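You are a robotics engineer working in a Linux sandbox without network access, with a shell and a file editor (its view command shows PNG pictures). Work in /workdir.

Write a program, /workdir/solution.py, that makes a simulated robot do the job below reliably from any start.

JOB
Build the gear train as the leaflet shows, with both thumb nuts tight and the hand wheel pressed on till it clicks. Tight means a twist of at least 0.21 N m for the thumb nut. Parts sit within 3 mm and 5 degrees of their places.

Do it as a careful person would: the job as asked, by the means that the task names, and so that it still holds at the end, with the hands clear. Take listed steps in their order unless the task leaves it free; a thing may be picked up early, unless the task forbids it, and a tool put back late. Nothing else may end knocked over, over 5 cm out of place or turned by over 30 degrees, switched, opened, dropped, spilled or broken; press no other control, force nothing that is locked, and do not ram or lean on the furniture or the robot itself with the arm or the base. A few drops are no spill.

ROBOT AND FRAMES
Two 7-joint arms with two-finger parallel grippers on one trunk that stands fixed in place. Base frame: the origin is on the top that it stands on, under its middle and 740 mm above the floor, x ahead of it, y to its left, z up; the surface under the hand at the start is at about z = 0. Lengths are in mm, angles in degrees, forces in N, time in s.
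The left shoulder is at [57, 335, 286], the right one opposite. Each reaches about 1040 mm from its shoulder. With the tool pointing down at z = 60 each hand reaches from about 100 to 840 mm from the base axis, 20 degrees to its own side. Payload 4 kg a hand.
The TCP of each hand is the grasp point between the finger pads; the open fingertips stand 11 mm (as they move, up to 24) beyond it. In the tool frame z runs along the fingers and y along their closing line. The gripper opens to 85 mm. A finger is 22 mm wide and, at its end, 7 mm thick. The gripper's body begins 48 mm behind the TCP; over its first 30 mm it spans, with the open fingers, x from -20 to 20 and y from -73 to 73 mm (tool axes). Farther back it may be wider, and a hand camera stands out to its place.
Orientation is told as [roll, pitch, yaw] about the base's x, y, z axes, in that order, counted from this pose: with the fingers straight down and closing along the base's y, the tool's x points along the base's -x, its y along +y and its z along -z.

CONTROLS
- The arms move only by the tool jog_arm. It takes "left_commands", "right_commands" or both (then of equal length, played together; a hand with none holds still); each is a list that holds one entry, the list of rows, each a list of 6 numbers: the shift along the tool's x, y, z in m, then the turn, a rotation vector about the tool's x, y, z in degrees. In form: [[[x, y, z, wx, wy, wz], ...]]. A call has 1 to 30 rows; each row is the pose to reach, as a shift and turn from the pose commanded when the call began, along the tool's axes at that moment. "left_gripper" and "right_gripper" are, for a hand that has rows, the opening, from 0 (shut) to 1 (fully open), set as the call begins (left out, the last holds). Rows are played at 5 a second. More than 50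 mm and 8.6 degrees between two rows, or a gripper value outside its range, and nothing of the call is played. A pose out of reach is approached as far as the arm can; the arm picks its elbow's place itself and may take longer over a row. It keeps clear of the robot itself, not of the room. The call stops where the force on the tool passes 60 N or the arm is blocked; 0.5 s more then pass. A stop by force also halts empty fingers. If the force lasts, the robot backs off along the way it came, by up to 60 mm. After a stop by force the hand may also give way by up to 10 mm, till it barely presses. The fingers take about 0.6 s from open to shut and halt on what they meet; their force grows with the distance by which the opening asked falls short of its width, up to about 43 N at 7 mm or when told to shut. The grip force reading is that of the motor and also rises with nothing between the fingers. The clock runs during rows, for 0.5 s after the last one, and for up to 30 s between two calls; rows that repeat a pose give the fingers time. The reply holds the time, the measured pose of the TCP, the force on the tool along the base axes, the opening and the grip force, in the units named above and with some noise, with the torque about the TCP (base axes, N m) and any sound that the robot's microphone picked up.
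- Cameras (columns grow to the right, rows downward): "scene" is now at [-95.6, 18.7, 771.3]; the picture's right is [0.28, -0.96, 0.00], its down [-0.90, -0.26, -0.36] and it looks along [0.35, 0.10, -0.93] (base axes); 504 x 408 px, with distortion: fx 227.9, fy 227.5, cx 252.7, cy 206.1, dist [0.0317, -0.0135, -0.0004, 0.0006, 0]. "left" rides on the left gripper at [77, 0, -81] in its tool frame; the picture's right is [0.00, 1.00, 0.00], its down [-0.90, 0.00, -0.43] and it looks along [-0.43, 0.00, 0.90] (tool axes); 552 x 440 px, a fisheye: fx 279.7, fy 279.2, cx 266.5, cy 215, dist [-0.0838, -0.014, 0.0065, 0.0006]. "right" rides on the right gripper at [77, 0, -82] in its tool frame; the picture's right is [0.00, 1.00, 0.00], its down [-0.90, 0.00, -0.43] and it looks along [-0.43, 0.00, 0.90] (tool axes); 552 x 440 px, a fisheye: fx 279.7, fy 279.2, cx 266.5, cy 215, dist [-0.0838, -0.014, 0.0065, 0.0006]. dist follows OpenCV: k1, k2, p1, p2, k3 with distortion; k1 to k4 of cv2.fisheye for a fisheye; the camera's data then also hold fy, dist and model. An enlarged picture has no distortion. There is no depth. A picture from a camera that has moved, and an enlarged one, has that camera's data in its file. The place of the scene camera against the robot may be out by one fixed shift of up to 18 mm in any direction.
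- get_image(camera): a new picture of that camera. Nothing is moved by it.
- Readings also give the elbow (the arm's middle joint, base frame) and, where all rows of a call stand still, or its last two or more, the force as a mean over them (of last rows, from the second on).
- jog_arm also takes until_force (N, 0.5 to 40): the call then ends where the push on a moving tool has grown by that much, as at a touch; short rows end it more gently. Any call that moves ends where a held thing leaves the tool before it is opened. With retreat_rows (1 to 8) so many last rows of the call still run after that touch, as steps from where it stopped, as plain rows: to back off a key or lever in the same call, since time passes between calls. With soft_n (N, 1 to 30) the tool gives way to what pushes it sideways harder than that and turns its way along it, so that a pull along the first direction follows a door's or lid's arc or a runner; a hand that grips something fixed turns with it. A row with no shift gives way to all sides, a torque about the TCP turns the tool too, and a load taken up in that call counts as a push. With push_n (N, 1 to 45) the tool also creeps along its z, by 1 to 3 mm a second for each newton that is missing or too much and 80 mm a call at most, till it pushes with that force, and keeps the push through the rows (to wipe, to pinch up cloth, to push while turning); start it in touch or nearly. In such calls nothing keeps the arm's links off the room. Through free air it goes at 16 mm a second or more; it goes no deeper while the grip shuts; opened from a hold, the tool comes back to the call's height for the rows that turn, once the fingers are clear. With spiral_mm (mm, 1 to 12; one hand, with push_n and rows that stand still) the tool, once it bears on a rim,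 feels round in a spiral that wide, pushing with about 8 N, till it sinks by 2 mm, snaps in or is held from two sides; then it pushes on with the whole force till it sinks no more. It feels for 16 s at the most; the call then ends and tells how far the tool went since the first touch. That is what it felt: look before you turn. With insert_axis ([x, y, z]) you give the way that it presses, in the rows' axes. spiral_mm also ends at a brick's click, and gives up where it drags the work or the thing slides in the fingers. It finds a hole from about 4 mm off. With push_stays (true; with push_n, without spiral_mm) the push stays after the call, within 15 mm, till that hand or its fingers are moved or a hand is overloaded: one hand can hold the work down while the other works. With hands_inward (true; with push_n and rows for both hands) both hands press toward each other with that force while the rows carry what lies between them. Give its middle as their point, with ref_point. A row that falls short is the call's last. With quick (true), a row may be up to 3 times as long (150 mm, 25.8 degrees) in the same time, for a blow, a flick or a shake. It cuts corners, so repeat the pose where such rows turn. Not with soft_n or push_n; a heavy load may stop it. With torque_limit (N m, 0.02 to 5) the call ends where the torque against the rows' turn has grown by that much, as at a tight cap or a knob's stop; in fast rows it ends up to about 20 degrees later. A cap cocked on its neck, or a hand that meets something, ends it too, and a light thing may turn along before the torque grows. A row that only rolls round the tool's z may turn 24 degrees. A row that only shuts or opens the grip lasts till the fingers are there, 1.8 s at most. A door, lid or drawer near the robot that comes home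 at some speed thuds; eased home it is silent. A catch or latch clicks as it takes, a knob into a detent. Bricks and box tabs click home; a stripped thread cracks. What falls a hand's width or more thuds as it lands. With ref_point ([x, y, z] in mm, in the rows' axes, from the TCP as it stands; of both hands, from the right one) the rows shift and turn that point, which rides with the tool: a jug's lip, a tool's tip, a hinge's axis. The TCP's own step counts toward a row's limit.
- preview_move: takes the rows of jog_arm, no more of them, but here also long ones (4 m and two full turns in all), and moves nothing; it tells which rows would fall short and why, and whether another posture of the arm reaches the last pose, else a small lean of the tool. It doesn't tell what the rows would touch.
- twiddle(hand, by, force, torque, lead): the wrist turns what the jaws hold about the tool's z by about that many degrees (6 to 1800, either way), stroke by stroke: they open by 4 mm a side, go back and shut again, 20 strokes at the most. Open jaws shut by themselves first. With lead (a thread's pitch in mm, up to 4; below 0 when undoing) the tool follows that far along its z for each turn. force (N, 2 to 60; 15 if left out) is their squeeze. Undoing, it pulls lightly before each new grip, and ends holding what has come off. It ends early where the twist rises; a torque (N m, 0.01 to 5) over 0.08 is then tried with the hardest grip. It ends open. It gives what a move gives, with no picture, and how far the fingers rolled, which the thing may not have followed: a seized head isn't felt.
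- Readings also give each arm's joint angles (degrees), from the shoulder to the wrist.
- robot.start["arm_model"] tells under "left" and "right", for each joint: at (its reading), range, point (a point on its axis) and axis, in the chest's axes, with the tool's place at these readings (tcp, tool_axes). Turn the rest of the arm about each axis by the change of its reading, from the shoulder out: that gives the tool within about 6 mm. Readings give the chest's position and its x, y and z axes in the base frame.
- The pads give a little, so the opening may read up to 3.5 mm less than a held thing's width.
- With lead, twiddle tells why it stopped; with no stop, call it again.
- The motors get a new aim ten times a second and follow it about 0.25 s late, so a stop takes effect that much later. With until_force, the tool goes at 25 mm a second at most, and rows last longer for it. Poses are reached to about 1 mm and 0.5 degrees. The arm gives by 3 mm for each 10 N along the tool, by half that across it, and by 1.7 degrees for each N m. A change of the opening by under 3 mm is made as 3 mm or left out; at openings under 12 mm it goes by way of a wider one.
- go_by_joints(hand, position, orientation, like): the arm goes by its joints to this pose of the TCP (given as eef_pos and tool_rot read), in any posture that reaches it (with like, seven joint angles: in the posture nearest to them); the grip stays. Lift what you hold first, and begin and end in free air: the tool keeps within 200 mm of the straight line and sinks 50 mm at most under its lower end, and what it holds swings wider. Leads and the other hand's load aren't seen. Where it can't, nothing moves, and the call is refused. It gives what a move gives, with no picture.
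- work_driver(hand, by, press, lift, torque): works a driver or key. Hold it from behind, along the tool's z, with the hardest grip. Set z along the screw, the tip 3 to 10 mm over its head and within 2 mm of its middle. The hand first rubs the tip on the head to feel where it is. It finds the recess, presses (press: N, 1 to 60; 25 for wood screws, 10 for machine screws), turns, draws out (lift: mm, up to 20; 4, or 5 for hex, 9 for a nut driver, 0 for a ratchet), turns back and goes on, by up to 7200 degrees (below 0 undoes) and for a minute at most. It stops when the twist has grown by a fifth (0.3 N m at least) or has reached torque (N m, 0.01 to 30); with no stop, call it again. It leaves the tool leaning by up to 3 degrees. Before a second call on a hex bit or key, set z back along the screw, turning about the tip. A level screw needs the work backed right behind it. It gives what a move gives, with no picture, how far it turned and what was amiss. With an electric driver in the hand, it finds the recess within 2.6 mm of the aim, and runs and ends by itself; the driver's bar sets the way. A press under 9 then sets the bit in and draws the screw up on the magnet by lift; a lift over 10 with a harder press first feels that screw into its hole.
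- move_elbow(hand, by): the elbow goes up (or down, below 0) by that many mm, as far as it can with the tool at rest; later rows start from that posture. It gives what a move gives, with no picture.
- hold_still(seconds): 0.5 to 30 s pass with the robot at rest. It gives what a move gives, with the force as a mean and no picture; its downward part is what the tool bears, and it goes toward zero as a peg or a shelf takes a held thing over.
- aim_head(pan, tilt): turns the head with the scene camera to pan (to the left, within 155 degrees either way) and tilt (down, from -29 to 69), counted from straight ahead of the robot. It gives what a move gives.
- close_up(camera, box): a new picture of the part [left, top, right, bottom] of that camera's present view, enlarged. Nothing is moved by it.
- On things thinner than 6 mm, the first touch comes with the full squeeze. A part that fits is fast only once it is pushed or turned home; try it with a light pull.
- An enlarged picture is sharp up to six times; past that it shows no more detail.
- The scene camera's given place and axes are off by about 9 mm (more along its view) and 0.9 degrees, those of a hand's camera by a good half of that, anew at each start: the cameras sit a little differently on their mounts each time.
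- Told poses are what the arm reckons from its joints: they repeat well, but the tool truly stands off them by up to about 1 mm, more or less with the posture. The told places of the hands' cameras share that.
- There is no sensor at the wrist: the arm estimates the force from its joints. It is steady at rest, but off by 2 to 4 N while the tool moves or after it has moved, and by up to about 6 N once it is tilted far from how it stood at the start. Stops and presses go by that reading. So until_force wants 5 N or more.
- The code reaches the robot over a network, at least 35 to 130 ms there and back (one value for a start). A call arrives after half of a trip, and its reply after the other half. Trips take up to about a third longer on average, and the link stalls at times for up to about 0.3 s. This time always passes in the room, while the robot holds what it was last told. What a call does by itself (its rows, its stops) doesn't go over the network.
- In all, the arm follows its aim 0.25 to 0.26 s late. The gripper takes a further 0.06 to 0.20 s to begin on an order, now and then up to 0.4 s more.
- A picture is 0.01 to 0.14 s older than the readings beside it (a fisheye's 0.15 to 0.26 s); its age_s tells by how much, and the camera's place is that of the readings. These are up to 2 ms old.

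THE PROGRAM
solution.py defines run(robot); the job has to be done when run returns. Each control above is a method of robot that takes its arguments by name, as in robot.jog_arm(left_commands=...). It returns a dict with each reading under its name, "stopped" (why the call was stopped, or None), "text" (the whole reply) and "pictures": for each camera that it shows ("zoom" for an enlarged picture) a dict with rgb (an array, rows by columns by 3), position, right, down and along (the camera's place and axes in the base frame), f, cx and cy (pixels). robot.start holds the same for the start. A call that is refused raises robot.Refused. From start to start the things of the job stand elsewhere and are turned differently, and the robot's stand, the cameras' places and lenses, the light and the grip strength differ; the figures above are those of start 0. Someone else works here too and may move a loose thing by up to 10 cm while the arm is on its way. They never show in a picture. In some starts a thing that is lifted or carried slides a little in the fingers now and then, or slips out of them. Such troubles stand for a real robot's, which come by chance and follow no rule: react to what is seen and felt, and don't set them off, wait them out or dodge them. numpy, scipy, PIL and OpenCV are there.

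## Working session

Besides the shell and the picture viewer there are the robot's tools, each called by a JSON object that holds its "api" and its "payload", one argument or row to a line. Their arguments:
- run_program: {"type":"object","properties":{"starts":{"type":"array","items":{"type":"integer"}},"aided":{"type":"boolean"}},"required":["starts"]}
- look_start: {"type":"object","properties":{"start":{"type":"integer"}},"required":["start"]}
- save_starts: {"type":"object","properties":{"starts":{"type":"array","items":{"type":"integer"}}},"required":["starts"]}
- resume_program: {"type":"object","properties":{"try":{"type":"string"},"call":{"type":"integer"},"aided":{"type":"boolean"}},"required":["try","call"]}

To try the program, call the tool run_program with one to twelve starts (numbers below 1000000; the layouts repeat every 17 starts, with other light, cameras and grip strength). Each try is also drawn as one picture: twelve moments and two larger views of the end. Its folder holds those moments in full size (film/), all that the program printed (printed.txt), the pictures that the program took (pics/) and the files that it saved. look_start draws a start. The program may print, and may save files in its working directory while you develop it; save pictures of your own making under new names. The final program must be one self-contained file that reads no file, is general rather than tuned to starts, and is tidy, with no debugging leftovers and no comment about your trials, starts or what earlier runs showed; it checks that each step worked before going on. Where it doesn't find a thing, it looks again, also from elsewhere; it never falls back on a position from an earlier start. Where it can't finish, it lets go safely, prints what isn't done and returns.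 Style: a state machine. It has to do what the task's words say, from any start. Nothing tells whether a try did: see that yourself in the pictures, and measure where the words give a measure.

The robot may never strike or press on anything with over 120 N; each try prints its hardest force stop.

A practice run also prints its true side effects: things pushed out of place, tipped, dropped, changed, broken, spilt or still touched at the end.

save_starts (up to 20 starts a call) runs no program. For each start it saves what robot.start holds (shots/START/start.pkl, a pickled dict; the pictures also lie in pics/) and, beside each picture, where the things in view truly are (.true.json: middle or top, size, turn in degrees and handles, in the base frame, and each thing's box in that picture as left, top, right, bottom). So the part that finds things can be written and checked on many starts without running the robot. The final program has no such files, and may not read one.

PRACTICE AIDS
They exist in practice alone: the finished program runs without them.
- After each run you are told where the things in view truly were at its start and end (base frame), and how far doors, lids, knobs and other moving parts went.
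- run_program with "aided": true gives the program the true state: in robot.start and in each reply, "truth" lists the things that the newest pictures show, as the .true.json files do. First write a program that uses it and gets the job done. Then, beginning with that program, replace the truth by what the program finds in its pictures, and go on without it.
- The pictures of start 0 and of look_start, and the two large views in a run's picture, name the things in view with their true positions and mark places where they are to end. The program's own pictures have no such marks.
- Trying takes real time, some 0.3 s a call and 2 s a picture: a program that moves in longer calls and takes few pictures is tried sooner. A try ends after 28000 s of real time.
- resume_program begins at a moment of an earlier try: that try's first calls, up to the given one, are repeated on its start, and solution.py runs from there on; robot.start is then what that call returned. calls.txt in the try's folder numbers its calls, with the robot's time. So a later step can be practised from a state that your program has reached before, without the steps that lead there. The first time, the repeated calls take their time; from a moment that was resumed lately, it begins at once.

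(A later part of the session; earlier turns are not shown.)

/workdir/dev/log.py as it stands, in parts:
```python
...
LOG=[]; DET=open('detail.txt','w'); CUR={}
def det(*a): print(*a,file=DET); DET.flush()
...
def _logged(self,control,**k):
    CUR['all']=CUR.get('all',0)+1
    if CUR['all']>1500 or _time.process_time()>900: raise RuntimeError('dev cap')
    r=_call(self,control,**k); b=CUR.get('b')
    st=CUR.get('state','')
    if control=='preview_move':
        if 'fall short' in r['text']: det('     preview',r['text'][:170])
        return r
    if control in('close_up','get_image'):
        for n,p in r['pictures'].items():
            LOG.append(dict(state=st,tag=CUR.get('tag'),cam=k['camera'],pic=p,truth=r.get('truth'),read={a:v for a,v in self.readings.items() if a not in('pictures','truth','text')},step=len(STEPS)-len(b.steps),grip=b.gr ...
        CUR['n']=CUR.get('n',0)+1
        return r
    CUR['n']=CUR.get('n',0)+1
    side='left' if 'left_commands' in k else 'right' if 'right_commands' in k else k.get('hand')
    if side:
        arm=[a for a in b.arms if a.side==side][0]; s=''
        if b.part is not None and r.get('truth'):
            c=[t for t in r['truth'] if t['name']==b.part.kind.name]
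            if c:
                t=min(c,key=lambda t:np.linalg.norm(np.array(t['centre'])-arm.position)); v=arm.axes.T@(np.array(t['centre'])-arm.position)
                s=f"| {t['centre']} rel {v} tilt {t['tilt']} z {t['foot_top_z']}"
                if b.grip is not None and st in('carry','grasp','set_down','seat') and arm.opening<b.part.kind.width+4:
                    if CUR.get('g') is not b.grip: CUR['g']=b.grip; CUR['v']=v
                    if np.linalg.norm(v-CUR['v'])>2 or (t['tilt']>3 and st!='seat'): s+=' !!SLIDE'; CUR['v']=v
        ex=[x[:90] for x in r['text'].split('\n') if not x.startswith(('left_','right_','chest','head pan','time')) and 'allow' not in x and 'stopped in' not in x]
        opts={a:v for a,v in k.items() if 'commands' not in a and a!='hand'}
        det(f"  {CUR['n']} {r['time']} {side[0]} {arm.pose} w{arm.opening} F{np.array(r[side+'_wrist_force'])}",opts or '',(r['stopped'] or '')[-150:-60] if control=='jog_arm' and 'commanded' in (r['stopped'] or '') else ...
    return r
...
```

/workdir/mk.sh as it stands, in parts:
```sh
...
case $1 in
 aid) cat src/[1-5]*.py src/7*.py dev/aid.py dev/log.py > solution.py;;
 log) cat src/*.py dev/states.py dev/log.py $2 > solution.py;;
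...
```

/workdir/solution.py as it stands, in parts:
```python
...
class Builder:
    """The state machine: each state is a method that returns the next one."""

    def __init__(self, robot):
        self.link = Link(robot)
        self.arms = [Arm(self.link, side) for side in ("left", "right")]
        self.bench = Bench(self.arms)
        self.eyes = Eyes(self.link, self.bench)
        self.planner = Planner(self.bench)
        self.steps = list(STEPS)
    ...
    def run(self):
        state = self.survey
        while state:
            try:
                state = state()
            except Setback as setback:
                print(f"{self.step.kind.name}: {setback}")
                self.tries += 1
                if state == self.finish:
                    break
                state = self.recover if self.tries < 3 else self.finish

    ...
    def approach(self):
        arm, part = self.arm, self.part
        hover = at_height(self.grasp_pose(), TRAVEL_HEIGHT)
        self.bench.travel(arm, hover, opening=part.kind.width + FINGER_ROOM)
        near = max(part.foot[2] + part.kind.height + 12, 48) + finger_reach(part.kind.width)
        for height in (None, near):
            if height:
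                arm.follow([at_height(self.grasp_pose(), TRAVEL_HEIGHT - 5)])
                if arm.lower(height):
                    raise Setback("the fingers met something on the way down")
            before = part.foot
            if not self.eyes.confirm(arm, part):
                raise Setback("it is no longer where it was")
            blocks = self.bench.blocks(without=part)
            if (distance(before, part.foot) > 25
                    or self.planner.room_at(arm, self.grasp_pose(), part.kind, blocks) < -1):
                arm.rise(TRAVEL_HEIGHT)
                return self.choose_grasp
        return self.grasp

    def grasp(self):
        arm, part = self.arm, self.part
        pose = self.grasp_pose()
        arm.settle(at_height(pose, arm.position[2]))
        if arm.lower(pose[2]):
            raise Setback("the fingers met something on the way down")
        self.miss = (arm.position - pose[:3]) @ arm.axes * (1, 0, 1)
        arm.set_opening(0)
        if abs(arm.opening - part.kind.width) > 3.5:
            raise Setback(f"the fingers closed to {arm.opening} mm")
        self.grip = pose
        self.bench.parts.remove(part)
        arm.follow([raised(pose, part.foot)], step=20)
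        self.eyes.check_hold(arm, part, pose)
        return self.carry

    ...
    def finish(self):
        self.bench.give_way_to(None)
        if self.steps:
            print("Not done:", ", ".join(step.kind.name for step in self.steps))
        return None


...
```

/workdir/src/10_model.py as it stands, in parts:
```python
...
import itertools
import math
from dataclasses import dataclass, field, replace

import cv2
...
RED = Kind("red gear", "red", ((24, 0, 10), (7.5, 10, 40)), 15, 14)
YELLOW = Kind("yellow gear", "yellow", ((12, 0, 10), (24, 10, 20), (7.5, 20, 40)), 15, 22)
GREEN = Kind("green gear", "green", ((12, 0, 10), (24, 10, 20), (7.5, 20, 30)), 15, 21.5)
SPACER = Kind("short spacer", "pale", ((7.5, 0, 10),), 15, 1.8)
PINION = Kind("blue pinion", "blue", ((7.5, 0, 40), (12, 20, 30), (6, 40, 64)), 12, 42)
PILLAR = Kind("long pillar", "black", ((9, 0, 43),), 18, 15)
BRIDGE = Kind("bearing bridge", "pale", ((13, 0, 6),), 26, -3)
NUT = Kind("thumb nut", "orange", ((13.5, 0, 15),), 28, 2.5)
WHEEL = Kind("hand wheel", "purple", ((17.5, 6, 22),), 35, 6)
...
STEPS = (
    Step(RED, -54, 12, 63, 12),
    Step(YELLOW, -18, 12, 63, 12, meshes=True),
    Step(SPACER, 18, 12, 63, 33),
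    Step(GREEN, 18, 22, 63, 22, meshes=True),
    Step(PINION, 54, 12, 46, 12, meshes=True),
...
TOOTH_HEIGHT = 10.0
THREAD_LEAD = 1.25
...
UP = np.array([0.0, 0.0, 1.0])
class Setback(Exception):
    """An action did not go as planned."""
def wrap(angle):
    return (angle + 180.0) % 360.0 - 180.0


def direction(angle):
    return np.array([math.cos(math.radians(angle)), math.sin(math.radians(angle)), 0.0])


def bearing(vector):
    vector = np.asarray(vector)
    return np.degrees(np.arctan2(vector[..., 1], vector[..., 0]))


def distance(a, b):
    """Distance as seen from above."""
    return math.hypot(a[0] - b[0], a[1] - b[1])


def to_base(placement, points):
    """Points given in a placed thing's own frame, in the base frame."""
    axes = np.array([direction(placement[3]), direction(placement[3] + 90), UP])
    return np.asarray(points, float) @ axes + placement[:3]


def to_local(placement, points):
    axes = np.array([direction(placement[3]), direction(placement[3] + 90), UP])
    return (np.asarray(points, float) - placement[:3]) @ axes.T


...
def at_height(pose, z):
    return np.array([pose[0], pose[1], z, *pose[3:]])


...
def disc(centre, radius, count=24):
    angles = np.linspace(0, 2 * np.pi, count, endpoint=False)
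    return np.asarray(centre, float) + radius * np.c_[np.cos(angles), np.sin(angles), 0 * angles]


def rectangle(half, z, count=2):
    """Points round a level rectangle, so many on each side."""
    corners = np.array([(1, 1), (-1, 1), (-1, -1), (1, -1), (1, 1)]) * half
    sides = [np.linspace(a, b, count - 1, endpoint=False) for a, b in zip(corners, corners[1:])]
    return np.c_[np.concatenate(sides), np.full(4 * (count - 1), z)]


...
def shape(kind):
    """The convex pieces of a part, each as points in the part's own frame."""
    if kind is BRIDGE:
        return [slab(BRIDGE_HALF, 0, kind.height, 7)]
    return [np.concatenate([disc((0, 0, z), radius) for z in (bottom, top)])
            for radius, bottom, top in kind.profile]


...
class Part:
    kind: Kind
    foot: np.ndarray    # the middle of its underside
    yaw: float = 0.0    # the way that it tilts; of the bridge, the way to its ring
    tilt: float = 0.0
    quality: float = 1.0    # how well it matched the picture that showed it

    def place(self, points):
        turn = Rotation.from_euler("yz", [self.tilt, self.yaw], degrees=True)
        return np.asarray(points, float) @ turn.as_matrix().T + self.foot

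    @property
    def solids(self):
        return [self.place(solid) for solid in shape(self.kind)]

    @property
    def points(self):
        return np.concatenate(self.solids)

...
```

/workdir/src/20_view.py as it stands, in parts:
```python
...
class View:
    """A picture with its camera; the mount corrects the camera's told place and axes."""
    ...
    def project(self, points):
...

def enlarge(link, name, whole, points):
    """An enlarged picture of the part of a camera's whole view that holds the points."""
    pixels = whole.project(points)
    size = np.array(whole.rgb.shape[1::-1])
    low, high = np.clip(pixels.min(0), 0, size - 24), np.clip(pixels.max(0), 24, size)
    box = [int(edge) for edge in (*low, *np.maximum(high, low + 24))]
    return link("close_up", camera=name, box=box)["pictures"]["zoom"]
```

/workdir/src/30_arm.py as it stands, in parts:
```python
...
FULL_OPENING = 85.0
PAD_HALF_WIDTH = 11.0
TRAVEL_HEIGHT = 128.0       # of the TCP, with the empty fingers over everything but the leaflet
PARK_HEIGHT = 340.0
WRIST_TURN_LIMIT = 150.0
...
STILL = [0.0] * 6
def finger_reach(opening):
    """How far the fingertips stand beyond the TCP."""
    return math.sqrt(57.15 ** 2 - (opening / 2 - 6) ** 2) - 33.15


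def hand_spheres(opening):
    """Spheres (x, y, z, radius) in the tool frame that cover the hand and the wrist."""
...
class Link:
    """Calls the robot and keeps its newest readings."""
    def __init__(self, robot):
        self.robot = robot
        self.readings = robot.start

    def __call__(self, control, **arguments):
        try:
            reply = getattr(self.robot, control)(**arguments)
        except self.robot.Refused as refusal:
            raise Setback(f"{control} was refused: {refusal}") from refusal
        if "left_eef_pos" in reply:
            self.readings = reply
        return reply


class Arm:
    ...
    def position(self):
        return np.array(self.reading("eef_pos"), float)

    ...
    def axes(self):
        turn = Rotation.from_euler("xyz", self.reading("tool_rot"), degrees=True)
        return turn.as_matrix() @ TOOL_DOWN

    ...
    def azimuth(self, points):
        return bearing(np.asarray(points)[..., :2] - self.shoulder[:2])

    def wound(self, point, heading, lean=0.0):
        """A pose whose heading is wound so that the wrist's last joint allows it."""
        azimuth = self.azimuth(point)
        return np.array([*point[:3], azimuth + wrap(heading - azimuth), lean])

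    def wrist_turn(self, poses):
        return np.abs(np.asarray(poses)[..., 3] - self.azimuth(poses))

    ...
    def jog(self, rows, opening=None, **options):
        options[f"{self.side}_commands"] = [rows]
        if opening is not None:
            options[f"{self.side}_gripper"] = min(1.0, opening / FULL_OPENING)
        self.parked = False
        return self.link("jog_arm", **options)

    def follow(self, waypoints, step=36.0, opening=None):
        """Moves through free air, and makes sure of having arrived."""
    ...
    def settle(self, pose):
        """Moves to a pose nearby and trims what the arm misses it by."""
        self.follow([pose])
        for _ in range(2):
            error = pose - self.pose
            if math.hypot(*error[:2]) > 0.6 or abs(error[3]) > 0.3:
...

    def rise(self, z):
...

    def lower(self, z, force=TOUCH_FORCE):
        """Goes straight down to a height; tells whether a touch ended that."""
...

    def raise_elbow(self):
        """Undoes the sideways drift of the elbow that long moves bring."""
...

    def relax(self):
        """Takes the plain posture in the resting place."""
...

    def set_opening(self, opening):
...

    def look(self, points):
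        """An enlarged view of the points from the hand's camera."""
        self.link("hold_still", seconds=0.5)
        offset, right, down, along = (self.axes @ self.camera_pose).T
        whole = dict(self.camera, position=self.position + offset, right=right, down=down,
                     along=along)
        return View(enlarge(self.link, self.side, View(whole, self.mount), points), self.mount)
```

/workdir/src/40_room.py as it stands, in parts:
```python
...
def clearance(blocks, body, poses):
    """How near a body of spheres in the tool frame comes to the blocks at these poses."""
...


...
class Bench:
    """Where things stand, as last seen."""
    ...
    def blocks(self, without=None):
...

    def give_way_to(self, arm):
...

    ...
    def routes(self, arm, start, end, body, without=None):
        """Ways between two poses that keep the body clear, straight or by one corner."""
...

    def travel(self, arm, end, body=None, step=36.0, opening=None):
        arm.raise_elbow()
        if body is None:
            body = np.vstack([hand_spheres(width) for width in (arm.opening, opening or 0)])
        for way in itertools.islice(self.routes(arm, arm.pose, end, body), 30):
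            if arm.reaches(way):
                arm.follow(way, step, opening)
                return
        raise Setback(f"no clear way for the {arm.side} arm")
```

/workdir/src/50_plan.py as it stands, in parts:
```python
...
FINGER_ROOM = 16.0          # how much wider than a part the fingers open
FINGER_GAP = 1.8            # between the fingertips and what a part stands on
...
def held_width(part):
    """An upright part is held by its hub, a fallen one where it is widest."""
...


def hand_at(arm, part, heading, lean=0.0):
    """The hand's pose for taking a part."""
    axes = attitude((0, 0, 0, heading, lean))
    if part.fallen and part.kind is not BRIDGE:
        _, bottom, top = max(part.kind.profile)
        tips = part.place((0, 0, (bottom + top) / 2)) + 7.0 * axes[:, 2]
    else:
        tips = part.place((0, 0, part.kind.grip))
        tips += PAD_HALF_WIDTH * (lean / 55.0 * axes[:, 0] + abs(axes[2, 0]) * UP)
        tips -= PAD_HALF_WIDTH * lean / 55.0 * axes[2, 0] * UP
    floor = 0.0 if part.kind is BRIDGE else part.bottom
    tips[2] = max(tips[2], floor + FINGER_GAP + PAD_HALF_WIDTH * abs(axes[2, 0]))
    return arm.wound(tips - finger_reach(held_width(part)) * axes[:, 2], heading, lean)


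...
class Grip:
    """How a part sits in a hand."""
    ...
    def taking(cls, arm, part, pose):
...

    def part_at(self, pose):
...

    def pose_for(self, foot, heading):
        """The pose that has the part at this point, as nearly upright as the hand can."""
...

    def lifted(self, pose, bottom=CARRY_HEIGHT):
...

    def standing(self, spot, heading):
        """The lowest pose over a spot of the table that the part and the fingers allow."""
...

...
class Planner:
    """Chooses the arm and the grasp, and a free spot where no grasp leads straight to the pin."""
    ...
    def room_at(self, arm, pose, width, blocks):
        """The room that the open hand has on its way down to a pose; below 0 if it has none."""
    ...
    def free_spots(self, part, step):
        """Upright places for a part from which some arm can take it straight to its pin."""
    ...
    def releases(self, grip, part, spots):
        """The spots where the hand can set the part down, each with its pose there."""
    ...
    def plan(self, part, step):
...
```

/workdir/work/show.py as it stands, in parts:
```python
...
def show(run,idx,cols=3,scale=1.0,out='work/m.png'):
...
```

```bash
cd /workdir; python3 - <<'E'
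p='src/50_plan.py'; s=open(p).read()
s=s.replace('''        tips = part.place((0, 0, part.kind.grip))
        tips += PAD_HALF_WIDTH * (lean / 55.0 * axes[:, 0] + abs(axes[2, 0]) * UP)
        tips -= PAD_HALF_WIDTH * lean / 55.0 * axes[2, 0] * UP
    floor = 0.0 if part.kind is BRIDGE else part.bottom
    tips[2] = max(tips[2], floor + FINGER_GAP + PAD_HALF_WIDTH * abs(axes[2, 0]))
''','''        tips = part.place((0, 0, part.kind.grip)) + abs(dip) * UP + 0.9 * dip * direction(heading)
    floor = 0.0 if part.kind is BRIDGE else part.bottom
    tips[2] = max(tips[2], floor + FINGER_GAP + abs(dip))
''').replace('''    if part.fallen and part.kind is not BRIDGE:
        _, bottom''','''    dip = PAD_HALF_WIDTH * axes[2, 0]   # of the pads' low corner under their middle
    if part.fallen and part.kind is not BRIDGE:
        _, bottom''')
open(p,'w').write(s)
p='src/30_arm.py'; s=open(p).read()
s=s.replace('''        self.readings = robot.start

''','''        self.readings = robot.start
        self.sounds = []

''').replace('''            self.readings = reply
''','''            self.readings = reply
        self.sounds += re.findall(r"heard: (.*)", reply["text"])
''')
s=s.replace('''        return View(enlarge(self.link, self.side, View(whole, self.mount), points), self.mount)''','''        return View(enlarge(self.link, self.side, View(whole, self.mount), points, 0.8), self.mount)''')
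open(p,'w').write(s)
p='src/10_model.py'; s=open(p).read(); s=s.replace('import math\n','import math\nimport re\n'); open(p,'w').write(s)
p='src/20_view.py'; s=open(p).read()
s=s[:s.index('def enlarge')]+'''def enlarge(link, name, whole, points, spread=1.5):
    """An enlarged picture of the part of a camera's whole view that holds the points."""
    pixels = np.clip(whole.project(points), whole.centre - spread * whole.focal,
                     whole.centre + spread * whole.focal)
    size = np.array(whole.rgb.shape[1::-1])
    low, high = np.clip(pixels.min(0), 0, size - 24), np.clip(pixels.max(0), 24, size)
    box = [int(edge) for edge in (*low, *np.maximum(high, low + 24))]
    return link("close_up", camera=name, box=box)["pictures"]["zoom"]


'''
open(p,'w').write(s)
p='src/40_room.py'; s=open(p).read()
s=s.rstrip('\n')+'''

    def visit(self, arm, point, turns, heights=(TRAVEL_HEIGHT, 180.0)):
        """Takes the open hand to places from which its camera sees a point; yields at each."""
        for turn, z in zip(turns, itertools.cycle(heights)):
            heading = arm.azimuth(point) + turn
            offset = (point - 35 * direction(heading) - arm.shoulder) * (1, 1, 0)
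            reach = np.clip(np.linalg.norm(offset), 275, 680)
            place = arm.shoulder + reach * direction(bearing(offset))
            pose = arm.wound((*place[:2], z), heading)
            if (distance(pose, point) > 260 or arm.wrist_turn(pose) > WRIST_TURN_LIMIT
                    or clearance(self.blocks(), hand_spheres(FULL_OPENING), pose) < 15):
                continue
            self.give_way_to(arm)
            way = self.way_to(arm, pose, opening=FULL_OPENING)
            if way:
                arm.follow(way, opening=FULL_OPENING)
                yield pose


'''
a=s.index('    def travel('); b=s.index('    def visit(')
s=s[:a]+'''    def way_to(self, arm, end, body=None, opening=None):
        arm.raise_elbow()
        if body is None:
            body = np.vstack([hand_spheres(width) for width in (arm.opening, opening or 0)])
        ways = itertools.islice(self.routes(arm, arm.pose, end, body), 12)
        return next(filter(arm.reaches, ways), None)

    def travel(self, arm, end, body=None, step=36.0, opening=None):
        way = self.way_to(arm, end, body, opening)
        if not way:
            raise Setback(f"no clear way for the {arm.side} arm")
        arm.follow(way, step, opening)

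'''+s[b:]
open(p,'w').write(s)
E
cat > src/70_task.py <<'E'
# ---------------------------------------------------------------------------- the job

STATES_PER_STEP = 90        # after so many states without a finished step, it gives up
MESH_TURNS = (12, -12, 6, -6, 18, 0, -15, 9, -3, 15, -9, 3)
NUT_TORQUE = 0.3
PRESS_FORCE = 45.0


class Builder:
    """The state machine: each state is a method that returns the next one."""

    def __init__(self, robot):
        self.link = Link(robot)
        self.arms = [Arm(self.link, side) for side in ("left", "right")]
        self.bench = Bench(self.arms)
        self.eyes = Eyes(self.link, self.bench)
        self.planner = Planner(self.bench)
        self.steps = list(STEPS)
        self.patience = STATES_PER_STEP
        self.part = None    # the one being worked on, as it last stood
        self.plan = None
        self.grip = None    # while a part is held
        self.fastened = False

    @property
    def step(self):
        return self.steps[0]

    @property
    def arm(self):
        return self.plan.arm

    def run(self):
        state = self.survey
        while state and self.steps and self.patience > 0:
            self.patience -= 1
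            try:
                state = state()
            except Setback as setback:
                print(f"{self.step.kind.name}: {setback}")
                self.patience -= 5
                state = self.recover
        self.finish()

    # ------------------------------------------------------------------ getting to know the bench

    def survey(self):
        for arm in self.arms:
            arm.rise(PARK_HEIGHT)
        for arm in self.arms:
            if not arm.parked:
                arm.follow([arm.rest], opening=FULL_OPENING)
                arm.relax()
        self.eyes.survey()
        return self.calibrate

    def calibrate(self):
        middle = to_base(self.bench.plate, (0, 20, 0))
        for arm in self.arms:
            if arm.plate is None:
                stops = self.bench.visit(arm, middle, (-120, -60, 0, 60, 120))
                self.eyes.calibrate(arm, [self.eyes.view_plate(arm) for _ in stops])
        return self.find

    def find(self):
        pin = to_base(self.bench.plate, (self.step.station, 0, 0))
        known = [part for part in self.bench.parts if part.kind is self.step.kind]
        if not known:
            return self.search
        self.part = min(known, key=lambda part: distance(part.foot, pin) + 1000 * part.fallen)
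        return self.examine if self.part.doubtful else self.choose_grasp

    def search(self):
        """Looks from elsewhere: with the head turned, then with the hands' cameras."""
        def found():
            return any(part.kind is self.step.kind for part in self.bench.parts)

        self.bench.give_way_to(None)
        for pan in (0, 60, -60):
            self.eyes.look_round(pan)
            if found():
                return self.find
        return None

    def examine(self):
        """Finds from several sides how a part lies that does not plainly stand on the table."""
        part = self.part
        arm = min(self.arms, key=lambda arm: abs(distance(arm.shoulder, part.foot) - 470))
        stops = self.bench.visit(arm, part.middle, (-90, 0, 90), (TRAVEL_HEIGHT,))
        self.eyes.examine(part, [arm.look(disc(part.middle, 75)) for _ in stops])
        return self.find

    # ------------------------------------------------------------------ fetching a part

    def choose_grasp(self):
        self.plan = self.planner.plan(self.part, self.step)
        return self.approach

    def grasp_pose(self):
        heading = self.plan.heading
        if self.part.kind is BRIDGE or self.part.fallen:
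            heading += wrap(2 * (self.part.yaw - heading)) / 2
        return hand_at(self.arm, self.part, heading, self.plan.lean)

    def approach(self):
        """Comes down in stages and looks at each, since things may be moved meanwhile."""
        arm, part = self.arm, self.part
        width = held_width(part)
        hover = at_height(self.grasp_pose(), TRAVEL_HEIGHT)
        self.bench.travel(arm, hover, opening=width + FINGER_ROOM)
        near = max(part.points[:, 2].max() + 12, 48) + finger_reach(width)
        for height in (TRAVEL_HEIGHT, near):
            if height < TRAVEL_HEIGHT:
                arm.follow([at_height(self.grasp_pose(), TRAVEL_HEIGHT - 5)])
                self.descend(height)
            expected = part.middle
            seen = self.eyes.confirm(arm, part, height)
            room = self.planner.room_at(arm, self.grasp_pose(), width, self.bench.blocks(part))
            if not seen or distance(expected, part.middle) > 25 or room < -1:
                arm.rise(TRAVEL_HEIGHT)
                return self.find
        return self.grasp

    def descend(self, z):
        if self.arm.lower(z):
            raise Setback("the fingers met something on the way down")

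    def grasp(self):
        arm, part = self.arm, self.part
        pose = self.grasp_pose()
        arm.settle(at_height(pose, arm.position[2]))
        self.descend(pose[2])
        arm.set_opening(0)
        if not -4 < arm.opening - held_width(part) < 5:
            raise Setback(f"the fingers closed to {arm.opening} mm")
        self.grip = Grip.taking(arm, part, arm.pose)
        self.bench.parts.remove(part)
        self.eyes.note_grip(self.grip)
        if self.plan.spot is None and distance(arm.position, self.on_pin(0)) < 4:
            return self.seat
        arm.follow([self.grip.lifted(arm.pose)], step=20)
        self.check_grip()
        return self.carry

    def holding(self):
        return self.grip is not None and -5 < self.arm.opening - self.grip.width < 6

    def check_grip(self):
        if not self.holding():
            raise Setback("it has slipped out of the fingers")
        self.eyes.check_grip(self.grip)

    def on_pin(self, z):
        pin = to_base(self.arm.plate, (self.step.station, 0, z))
        return self.grip.pose_for(pin, self.plan.goal_heading)

    def goal(self):
        if self.plan.spot is None:
            return self.on_pin(self.step.entry + 5)
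        return self.grip.standing(self.plan.spot, self.plan.goal_heading)

    def carry(self):
        self.bench.travel(self.arm, self.grip.lifted(self.goal()), self.grip.body, step=28)
        self.check_grip()
        return self.align if self.plan.spot is None else self.set_down

    def set_down(self):
        arm, pose = self.arm, self.goal()
        arm.follow([self.grip.lifted(pose)])
        arm.lower(pose[2] - 2)
        if arm.position[2] > pose[2] + 6 or not self.holding():
            raise Setback("it did not reach the table")
        self.bench.parts.append(self.grip.part_at(arm.pose))
        self.let_go()
        return self.find

    def let_go(self):
        self.arm.set_opening(self.grip.width + FINGER_ROOM - 2)
        self.grip = None
        self.arm.rise(TRAVEL_HEIGHT)

    # ------------------------------------------------------------------ fitting it

    def align(self):
        if abs(self.grip.lean) > 10:
            raise Setback("it has turned in the fingers")
        self.arm.settle(self.goal())
        return self.seat

    def foot_height(self):
        return self.grip.part_at(self.arm.pose).foot[2]

    def seat(self):
        """Lowers the part down its pin, feeling for the pin and for the gaps between teeth."""
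        arm, step = self.arm, self.step
        self.link.sounds.clear()
        turns, spirals = iter(MESH_TURNS), 3
        while self.foot_height() > step.let_go + 1.5 and spirals:
            arm.lower(self.on_pin(step.let_go - 2)[2])
            if not self.holding():
                raise Setback("it has slipped out of the fingers")
            gap = self.foot_height() - step.let_go
            turn = next(turns, None) if step.meshes and gap < TOOTH_HEIGHT + 2 else None
            if gap > 1.5 and turn is not None:
                clear = at_height(arm.pose, self.on_pin(step.let_go + TOOTH_HEIGHT + 1.5)[2])
                arm.follow([clear, np.array([*clear[:3], self.on_pin(0)[3] + turn, clear[4]])])
            elif gap > 1.5:
                arm.jog([STILL] * 5, push_n=10, spiral_mm=3)
                spirals -= 1
        if self.foot_height() > step.entry - 3:
            raise Setback("it does not go onto its pin")
        if step.kind is NUT:
            return self.tighten
        self.let_go()
        return self.press if step.kind is WHEEL else self.inspect

    def tighten(self):
        for _ in range(6):
            reply = self.link("twiddle", hand=self.arm.side, by=1800, force=15, torque=NUT_TORQUE,
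                              lead=THREAD_LEAD)
            if reply["stopped"]:
                break
        self.fastened = "rose to the torque" in (reply["stopped"] or "")
        self.let_go()
        return self.inspect

    def press(self):
        """Pushes on the wheel with the shut fingertips till it clicks."""
        arm, step = self.arm, self.step
        top = step.seat + WHEEL.height + finger_reach(0)
        arm.set_opening(0)
        arm.settle(arm.wound(to_base(arm.plate, (step.station, 0, top + 6)), arm.pose[3]))
        arm.lower(top - 3)
        arm.jog([STILL] * 15, push_n=PRESS_FORCE)
        self.fastened = any("snap" in sound or "click" in sound for sound in self.link.sounds)
        arm.rise(TRAVEL_HEIGHT)
        arm.set_opening(WHEEL.width + FINGER_ROOM)
        return self.inspect

    def inspect(self):
        step = self.step
        part = self.eyes.part_on_pin(self.arm, step)
        if part is None:
            raise Setback("it is not on its pin")
        if abs(part.foot[2] - step.seat) > 2.5 or step.kind in (NUT, WHEEL) and not self.fastened:
            self.bench.parts.append(part)
            raise Setback("it is not home")
        self.bench.mounted.append(part)
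        self.steps.pop(0)
        self.patience = STATES_PER_STEP
        self.fastened = False
        return self.find

    # ------------------------------------------------------------------ when things go wrong

    def recover(self):
        if self.holding():
            return self.put_aside
        self.grip = None
        if self.bench.plate is None:
            return self.survey
        for arm in self.arms:
            if not arm.parked:
                arm.set_opening(arm.opening + FINGER_ROOM)
                arm.rise(TRAVEL_HEIGHT)
        self.bench.give_way_to(None)
        self.eyes.look_round(0)
        return self.calibrate

    def put_aside(self):
        """Finds a free spot for the held part, so that it can be taken afresh."""
        arm, grip, part = self.arm, self.grip, self.part
        arm.rise(grip.lifted(arm.pose)[2])
        spots = self.planner.free_spots(part, self.step)[:24:3] + [part.foot * (1, 1, 0)]
        for spot, pose in self.planner.releases(grip, part, spots):
            if self.bench.way_to(arm, grip.lifted(pose), grip.body):
                self.plan = replace(self.plan, goal_heading=pose[3], spot=spot)
                return self.carry
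        return None

    def finish(self):
        try:
            if self.holding():
                self.arm.lower(self.grip.lifted(self.arm.pose, -2)[2])
                self.let_go()
            self.bench.give_way_to(None)
        except Setback as setback:
            print(f"While clearing the hands: {setback}")
        if self.steps:
            print("Not done:", ", ".join(step.kind.name for step in self.steps))


def run(robot):
    Builder(robot).run()
E
python3 - <<'E'
p='/workdir/src/10_model.py'; s=open(p).read()
s=s.replace("that showed it\n","that showed it\n    doubtful: bool = False  # whether it takes a look from several sides to tell how it lies\n")
open(p,'w').write(s)
E
cat > dev/aid.py <<'E'

# ======== aided eyes
KINDS={k.name:k for k in (RED,YELLOW,GREEN,SPACER,PINION,PILLAR,BRIDGE,NUT,WHEEL)}
class Eyes:
    def __init__(s,link,bench): s.link=link; s.bench=bench
    def take(s,truth):
        b=s.bench
        for t in truth or []:
            if t['name']=='leaflet': b.leaflet=np.array([*(np.array([*t['centre'][:2],0])-96.5*direction(t['yaw']+90)),t['yaw']])
            if t['name']=='bearing bridge' and b.plate is None: b.plate=np.array([*(np.array([*t['centre'][:2],0])-85*direction(t['yaw']+90)),t['yaw']])
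        for t in truth or []:
            if t['name'] in KINDS:
                f=np.array([*t['centre'][:2],t['foot_top_z'][0]]); l=to_local(b.plate,f)
                if abs(l[0])<115 and abs(l[1])<10: continue
                k=KINDS[t['name']]; same=[p for p in b.parts if p.kind is k]
                near=[p for p in same if distance(p.foot,f)<20]
                if not near: print('NEW/MOVED',t['name'],t['centre']) if CUR['tag']!='survey' else 0
                if near or (same and k not in(NUT,PILLAR)): p=(near or same)[0]; p.foot=f; p.yaw=t['yaw'] if k is BRIDGE else 0
                else: p=Part(k,f,t['yaw'] if k is BRIDGE else 0); b.parts.append(p)
                if 5<t['tilt']<175: print('TILTED',t['name'],t['centre'],t['tilt']); p.doubtful=True
    def tiles(s,pan):
        s.link('aim_head',pan=pan,tilt=66); s.link('hold_still',seconds=0.5)
        r=s.link('get_image',camera='scene'); whole=View(r['pictures']['scene']); s.take(list(s.link.robot.start['truth'] if s.bench.plate is None else [])+list(r['truth']))
        for x,y in itertools.product((130,460),(-370,0,370)):
            enlarge(s.link,'scene',whole,rectangle((200,215),0)+(x,y,0))
        return whole
    def survey(s):
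        CUR['tag']='survey'; whole=s.tiles(0)
        CUR['tag']='plate'; enlarge(s.link,'scene',whole,to_base(s.bench.plate,rectangle((160,95),10,5)+(0,28,0)))
        CUR['tag']='leaflet'; enlarge(s.link,'scene',whole,to_base(s.bench.leaflet,[(x,y,z) for x in(-250,250) for y,z in((-40,0),(150,290))]))
        CUR['tag']='parked'
        for arm in s.bench.arms: arm.look(disc(arm.rest[:3]*(1,1,0)+(60,-arm.sign*60,0),220))
    def look_round(s,pan):
        CUR['tag']='refresh'; k=CUR['b'].step.kind
        s.bench.parts=[p for p in s.bench.parts if p.kind is not k]; s.tiles(pan)
    def view_plate(s,arm):
        CUR['tag']='cal'; return arm.look(to_base(s.bench.plate,rectangle((140,80),10,5)+(0,28,0)))
    def calibrate(s,arm,views): arm.plate=s.bench.plate.copy(); det('  cal views',len(views))
    def examine(s,part,views): CUR['b'].patience=0
    def confirm(s,arm,part,height):
        CUR['tag']='confirm'
        arm.look(np.concatenate([part.points,disc(part.foot,110 if height>120 else 75)]))
        c=[t for t in LOG[-1]['truth'] if t['name']==part.kind.name and distance(t['centre'],part.foot)<110]
        if not c: det('   unseen by truth'); return True
        t=min(c,key=lambda t:distance(t['centre'],part.foot))
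        if distance(t['centre'],part.foot)>3: print('MOVED',part.kind.name,part.foot,t['centre'],'hand z',arm.position[2])
        part.foot=np.array([*t['centre'][:2],t['foot_top_z'][0]])
        if part.kind is BRIDGE: part.yaw=t['yaw']
        s.take(LOG[-1]['truth'])
        return True
    def note_grip(s,grip): s.check_grip(grip,'note')
    def check_grip(s,grip,tag='hold'):
        CUR['tag']=tag; pts=grip.part_at(grip.arm.pose).points
        grip.arm.look(np.concatenate([pts+d for d in np.vstack([np.eye(3),-np.eye(3)])*15]))
    def part_on_pin(s,arm,step):
        CUR['tag']='seat'; f=to_base(arm.plate,(step.station,0,step.seat))
        arm.look(np.concatenate([disc(f,120 if step.kind is BRIDGE else 45),disc(f+UP*step.kind.height,30)]))
        c=[t for t in LOG[-1]['truth'] if t['name']==step.kind.name and distance(t['centre'],f)<10]
        det('   seated?',c)
        if not c or abs(c[0]['foot_top_z'][0]-step.seat)>1.1 or c[0]['tilt']>2: print('BAD SEAT',step.kind.name,[(t['foot_top_z'],t['tilt']) for t in c])
        return Part(step.kind,np.array([*f[:2],c[0]['foot_top_z'][0] if c else step.seat]),arm.plate[3])
E
echo "STATES='survey calibrate find search examine choose_grasp approach grasp carry set_down align seat tighten press inspect recover put_aside finish'.split()" > dev/states.py
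sed -i 's#dev/aid.py dev/log.py#dev/aid.py dev/states.py dev/log.py#' mk.sh
python3 - <<'E'
p='/workdir/dev/log.py'; s=open(p).read()
s=s.replace("grip=b.grip,","grip=b.grip and dict(width=b.grip.width,foot=b.grip.foot.copy(),lean=b.grip.lean,sense=b.grip.sense),")
s=s.replace("st in('carry','grasp','set_down','seat')","st in('carry','grasp','set_down','seat','align')").replace("s+=' !!SLIDE';","s+=' !!SLIDE'; print('SLIDE',b.part.kind.name,st,v-CUR['v'],t['tilt']);")
s=s.replace("""    if side:
        arm=""","""    if control in('move_elbow','go_by_joints'): det('  ',control,np.array(r[side+'_joint angles']),r['stopped'] or '')
    elif side:
        arm=""")
open(p,'w').write(s)
E
./mk.sh aid
```

```text
1208 solution.py
```

{"api": "run_program", "payload": {
  "starts": [54,61,62,64,66,57],
  "aided": true
}}

```text
start 54: the program ran to its end; ended at 1132 s after 632 calls; force stops 0; side effects: none; picture: runs/015_start54/film.png
truly, at the start (base frame, mm): red gear middle [329.0, 368.0, 20.0], turned -55.0 degrees; yellow gear middle [243.0, 577.0, 20.0], turned -163.0 degrees; green gear middle [226.0, 460.0, 15.0], turned -154.0 degrees; short spacer middle [138.0, 327.0, 5.0], turned -103.0 degrees; blue pinion middle [373.0, 96.0, 32.0], turned -89.0 degrees; long pillar middle [354.0, 305.0, 21.0], turned -85.0 degrees; long pillar middle [357.0, 140.0, 21.0], turned -163.0 degrees; bearing bridge middle [310.0, 200.0, 19.0], turned -90.0 degrees; thumb nut middle [48.0, 201.0, 8.0], turned -26.0 degrees; thumb nut middle [322.0, 6.0, 8.0], turned -162.0 degrees; hand wheel middle [171.0, -153.0, 11.0], turned -86.0 degrees; leaflet middle [510.0, 215.0, 133.0], turned -89.0 degrees
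truly, at the end (base frame, mm): red gear middle [225.0, 254.0, 32.0], turned -43.0 degrees; yellow gear middle [225.0, 218.0, 32.0], turned 102.0 degrees; green gear middle [225.0, 182.0, 37.0], turned 104.0 degrees; short spacer middle [225.0, 182.0, 17.0], turned 86.0 degrees; blue pinion middle [225.0, 146.0, 44.0], turned -29.0 degrees; long pillar middle [225.0, 298.0, 31.0], turned -175.0 degrees; long pillar middle [225.0, 102.0, 31.0], turned 111.0 degrees; bearing bridge middle [225.0, 200.0, 56.0], turned -90.0 degrees; thumb nut middle [225.0, 298.0, 66.0], turned -136.0 degrees; thumb nut middle [225.0, 102.0, 66.0], turned -139.0 degrees; hand wheel middle [225.0, 146.0, 77.0], turned -101.0 degrees; stepper driver middle [104.0, -770.0, 16.0], turned -90.0 degrees; stepper driver middle [156.0, -795.0, 16.0], turned 90.0 degrees; fan bridge middle [222.0, -805.0, 24.0], turned -90.0 degrees; stepper driver middle [104.0, -820.0, 16.0], turned 90.0 degrees; stepper driver middle [156.0, -845.0, 16.0], turned -90.0 degrees
truly, parts that move: cordless heat gun power switch turns from -12 (shut) to 12 (open) degrees: -12 at the start, -12 to -12 on the way, -12 at the end
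relay red gear right 10.0
relay yellow gear left 0.0
MOVED yellow gear [165. -10.   0.] [104.0, 65.0, 20.0] hand z 76.0
relay short spacer right -30.0
relay green gear left -10.0
SLIDE green gear carry [-0.2 -0.6 -3.1] 1
SLIDE thumb nut carry [ 11.1 -12.7  97.3] 9
thumb nut: the right arm was stopped in row 3 (right hand): the held thing left the tool; the commanded pose is now the measured one
NEW/MOVED thumb nut [124.0, 147.0, 8.0]
NEW/MOVED thumb nut [322.0, 6.0, 8.0]
hand wheel: the left arm fell short
Not done: hand wheel

start 61: the program ran to its end; ended at 1029 s after 534 calls; force stops 0; side effects: none; picture: runs/015_start61/film.png
truly, at the start (base frame, mm): red gear middle [502.0, 298.0, 20.0], turned 93.0 degrees; yellow gear middle [233.0, 219.0, 20.0], turned -130.0 degrees; green gear middle [238.0, 407.0, 15.0], turned -33.0 degrees; short spacer middle [498.0, 159.0, 5.0], turned 54.0 degrees; blue pinion middle [136.0, 41.0, 32.0], turned 164.0 degrees; long pillar middle [437.0, 53.0, 21.0], turned -146.0 degrees; long pillar middle [18.0, -114.0, 21.0], turned 17.0 degrees; bearing bridge middle [361.0, 64.0, 19.0], turned -135.0 degrees; thumb nut middle [254.0, -81.0, 8.0], turned -105.0 degrees; thumb nut middle [87.0, -27.0, 8.0], turned 71.0 degrees; hand wheel middle [199.0, -107.0, 11.0], turned 41.0 degrees; leaflet middle [501.0, -77.0, 133.0], turned -135.0 degrees; cordless heat gun power switch middle [694.0, -314.0, 195.0], turned to -12.0 degrees (shut -12.0, open 12.0)
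truly, at the end (base frame, mm): red gear middle [339.0, 162.0, 32.0], turned 141.0 degrees; yellow gear middle [314.0, 136.0, 32.0], turned -147.0 degrees; green gear middle [288.0, 111.0, 37.0], turned -79.0 degrees; short spacer middle [288.0, 111.0, 17.0], turned 55.0 degrees; blue pinion middle [262.0, 85.0, 44.0], turned 133.0 degrees; long pillar middle [370.0, 193.0, 31.0], turned 139.0 degrees; long pillar middle [232.0, 54.0, 31.0], turned 2.0 degrees; bearing bridge middle [301.0, 124.0, 56.0], turned -135.0 degrees; thumb nut middle [370.0, 193.0, 66.0], turned -94.0 degrees; thumb nut middle [231.0, 54.0, 66.0], turned 112.0 degrees; hand wheel middle [262.0, 85.0, 77.0], turned -19.0 degrees; filament spool middle [283.0, -735.0, 33.0], turned 45.0 degrees
truly, parts that move: cordless heat gun power switch turns from -12 (shut) to 12 (open) degrees: -12 at the start, -12 to -12 on the way, -12 at the end
relay green gear right 20.0
relay thumb nut right -20.0
hand wheel: the left arm fell short
Not done: hand wheel

start 62: the program ran to its end; ended at 994 s after 516 calls; force stops 0; side effects: none; picture: runs/015_start62/film.png
truly, at the start (base frame, mm): red gear middle [122.0, 182.0, 20.0], turned 4.0 degrees; yellow gear middle [198.0, 262.0, 20.0], turned -30.0 degrees; green gear middle [313.0, 367.0, 15.0], turned -124.0 degrees; short spacer middle [400.0, 30.0, 5.0], turned 129.0 degrees; blue pinion middle [43.0, -180.0, 32.0], turned -162.0 degrees; long pillar middle [258.0, 217.0, 21.0], turned -69.0 degrees; long pillar middle [184.0, -25.0, 27.0], turned -92.0 degrees; bearing bridge middle [361.0, 64.0, 19.0], turned -135.0 degrees; thumb nut middle [365.0, -15.0, 8.0], turned -70.0 degrees; thumb nut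 middle [263.0, -201.0, 8.0], turned 24.0 degrees; hand wheel middle [98.0, 98.0, 11.0], turned -178.0 degrees; leaflet middle [514.0, -68.0, 133.0], turned -134.0 degrees; cordless heat gun power switch middle [694.0, -314.0, 195.0], turned to -12.0 degrees (shut -12.0, open 12.0)
truly, at the end (base frame, mm): red gear middle [339.0, 162.0, 32.0], turned -26.0 degrees; yellow gear middle [313.0, 136.0, 32.0], turned -63.0 degrees; green gear middle [288.0, 111.0, 37.0], turned -98.0 degrees; short spacer middle [288.0, 111.0, 17.0], turned 59.0 degrees; blue pinion middle [263.0, 86.0, 44.0], turned -154.0 degrees; long pillar middle [370.0, 193.0, 31.0], turned -100.0 degrees; long pillar middle [231.0, 54.0, 31.0], turned -59.0 degrees; bearing bridge middle [300.0, 124.0, 56.0], turned -135.0 degrees; thumb nut middle [370.0, 193.0, 66.0], turned -135.0 degrees; thumb nut middle [231.0, 54.0, 66.0], turned 13.0 degrees; hand wheel middle [263.0, 86.0, 77.0], turned 137.0 degrees; filament spool middle [283.0, -735.0, 33.0], turned 45.0 degrees
truly, parts that move: cordless heat gun power switch turns from -12 (shut) to 12 (open) degrees: -12 at the start, -12 to -12 on the way, -12 at the end
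blue pinion: the left arm was stopped in row 5 (left hand): the held thing left the tool; the commanded pose is now the measured one
NEW/MOVED blue pinion [41.0, -180.0, 32.0]
hand wheel: the right arm fell short
hand wheel: the right arm fell short
Not done: hand wheel

start 64: the program ran to its end; ended at 1015 s after 473 calls; force stops 0; side effects: none; picture: runs/015_start64/film.png
truly, at the start (base frame, mm): red gear middle [413.0, 397.0, 20.0], turned -112.0 degrees; yellow gear middle [524.0, 175.0, 20.0], turned -134.0 degrees; green gear middle [425.0, 261.0, 15.0], turned 136.0 degrees; short spacer middle [497.0, 238.0, 5.0], turned -7.0 degrees; blue pinion middle [107.0, -203.0, 32.0], turned -163.0 degrees; long pillar middle [267.0, -60.0, 21.0], turned 31.0 degrees; long pillar middle [144.0, -152.0, 21.0], turned -119.0 degrees; bearing bridge middle [361.0, 64.0, 19.0], turned -135.0 degrees; thumb nut middle [226.0, -97.0, 8.0], turned -119.0 degrees; thumb nut middle [123.0, 34.0, 8.0], turned -50.0 degrees; hand wheel middle [196.0, 163.0, 11.0], turned -32.0 degrees; leaflet middle [417.0, -105.0, 133.0], turned -137.0 degrees; cordless heat gun power switch middle [694.0, -314.0, 195.0], turned to -12.0 degrees (shut -12.0, open 12.0)
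truly, at the end (base frame, mm): red gear middle [339.0, 162.0, 32.0], turned -81.0 degrees; yellow gear middle [313.0, 137.0, 32.0], turned -66.0 degrees; green gear middle [288.0, 111.0, 37.0], turned -167.0 degrees; short spacer middle [288.0, 111.0, 17.0], turned 57.0 degrees; blue pinion middle [262.0, 86.0, 44.0], turned 92.0 degrees; long pillar middle [370.0, 192.0, 31.0], turned -72.0 degrees; long pillar middle [231.0, 54.0, 31.0], turned -179.0 degrees; bearing bridge middle [300.0, 125.0, 56.0], turned -135.0 degrees; thumb nut middle [231.0, 54.0, 66.0], turned 178.0 degrees; thumb nut middle [370.0, 193.0, 66.0], turned -58.0 degrees; hand wheel middle [262.0, 86.0, 77.0], turned -62.0 degrees; filament spool middle [283.0, -735.0, 33.0], turned 45.0 degrees
truly, parts that move: cordless heat gun power switch turns from -12 (shut) to 12 (open) degrees: -12 at the start, -12 to -12 on the way, -12 at the end
SLIDE yellow gear align [-1.6  1.2  0.6] 1
SLIDE long pillar align [1.7 0.1 1.3] 1
hand wheel: the right arm fell short
hand wheel: the right arm fell short
Not done: hand wheel

start 66: the program ran to its end; ended at 980 s after 485 calls; force stops 0; side effects: none; picture: runs/015_start66/film.png
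truly, at the start (base frame, mm): red gear middle [486.0, 225.0, 20.0], turned -88.0 degrees; yellow gear middle [237.0, 183.0, 20.0], turned 30.0 degrees; green gear middle [599.0, 300.0, 15.0], turned -91.0 degrees; short spacer middle [296.0, 254.0, 5.0], turned -107.0 degrees; blue pinion middle [66.0, -150.0, 32.0], turned -94.0 degrees; long pillar middle [270.0, -132.0, 21.0], turned -97.0 degrees; long pillar middle [181.0, 141.0, 21.0], turned -37.0 degrees; bearing bridge middle [361.0, 64.0, 19.0], turned -135.0 degrees; thumb nut middle [250.0, -74.0, 8.0], turned 78.0 degrees; thumb nut middle [113.0, 32.0, 8.0], turned 52.0 degrees; hand wheel middle [372.0, -14.0, 11.0], turned -2.0 degrees; leaflet middle [501.0, -77.0, 133.0], turned -135.0 degrees; cordless heat gun power switch middle [694.0, -314.0, 195.0], turned to -12.0 degrees (shut -12.0, open 12.0)
truly, at the end (base frame, mm): red gear middle [339.0, 162.0, 32.0], turned -23.0 degrees; yellow gear middle [314.0, 136.0, 32.0], turned 1.0 degrees; green gear middle [288.0, 111.0, 37.0], turned -50.0 degrees; short spacer middle [288.0, 111.0, 17.0], turned -138.0 degrees; blue pinion middle [263.0, 85.0, 44.0], turned -143.0 degrees; long pillar middle [232.0, 55.0, 31.0], turned 172.0 degrees; long pillar middle [370.0, 193.0, 31.0], turned -67.0 degrees; bearing bridge middle [301.0, 124.0, 56.0], turned -135.0 degrees; thumb nut middle [370.0, 193.0, 66.0], turned 73.0 degrees; thumb nut middle [231.0, 54.0, 66.0], turned 46.0 degrees; hand wheel middle [263.0, 85.0, 77.0], turned -92.0 degrees; filament spool middle [283.0, -735.0, 33.0], turned 45.0 degrees
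truly, parts that move: cordless heat gun power switch turns from -12 (shut) to 12 (open) degrees: -12 at the start, -12 to -12 on the way, -12 at the end
MOVED green gear [599. 300.   0.] [678.0, 348.0, 15.0] hand z 72.0
hand wheel: the right arm fell short
hand wheel: the right arm fell short
Not done: hand wheel

start 57: the program ran to its end; ended at 1002 s after 512 calls; force stops 0; side effects: none; picture: runs/015_start57/film.png
truly, at the start (base frame, mm): red gear middle [170.0, 12.0, 20.0], turned -139.0 degrees; yellow gear middle [136.0, 109.0, 20.0], turned -8.0 degrees; green gear middle [112.0, -138.0, 15.0], turned 133.0 degrees; short spacer middle [295.0, 3.0, 5.0], turned 40.0 degrees; blue pinion middle [419.0, -112.0, 32.0], turned 53.0 degrees; long pillar middle [287.0, -352.0, 21.0], turned 14.0 degrees; long pillar middle [502.0, -244.0, 21.0], turned 163.0 degrees; bearing bridge middle [361.0, -134.0, 19.0], turned -45.0 degrees; thumb nut middle [376.0, -324.0, 8.0], turned -39.0 degrees; thumb nut middle [198.0, -261.0, 8.0], turned -158.0 degrees; hand wheel middle [445.0, -514.0, 11.0], turned 26.0 degrees; leaflet middle [501.0, 6.0, 133.0], turned -45.0 degrees; cordless heat gun power switch middle [738.0, 199.0, 195.0], turned to -12.0 degrees (shut -12.0, open 12.0)
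truly, at the end (base frame, mm): red gear middle [262.0, -156.0, 32.0], turned -111.0 degrees; yellow gear middle [288.0, -181.0, 32.0], turned -127.0 degrees; green gear middle [313.0, -207.0, 37.0], turned -169.0 degrees; short spacer middle [313.0, -207.0, 17.0], turned 101.0 degrees; blue pinion middle [338.0, -233.0, 44.0], turned 113.0 degrees; long pillar middle [232.0, -125.0, 31.0], turned 60.0 degrees; long pillar middle [370.0, -263.0, 31.0], turned 106.0 degrees; bearing bridge middle [301.0, -194.0, 56.0], turned -45.0 degrees; thumb nut middle [370.0, -264.0, 66.0], turned -14.0 degrees; thumb nut middle [231.0, -125.0, 66.0], turned -125.0 degrees; hand wheel middle [338.0, -233.0, 77.0], turned 11.0 degrees
truly, parts that move: cordless heat gun power switch turns from -12 (shut) to 12 (open) degrees: -12 at the start, -12 to -12 on the way, -12 at the end
relay long pillar left 10.0
hand wheel: the right arm fell short
Not done: hand wheel
```

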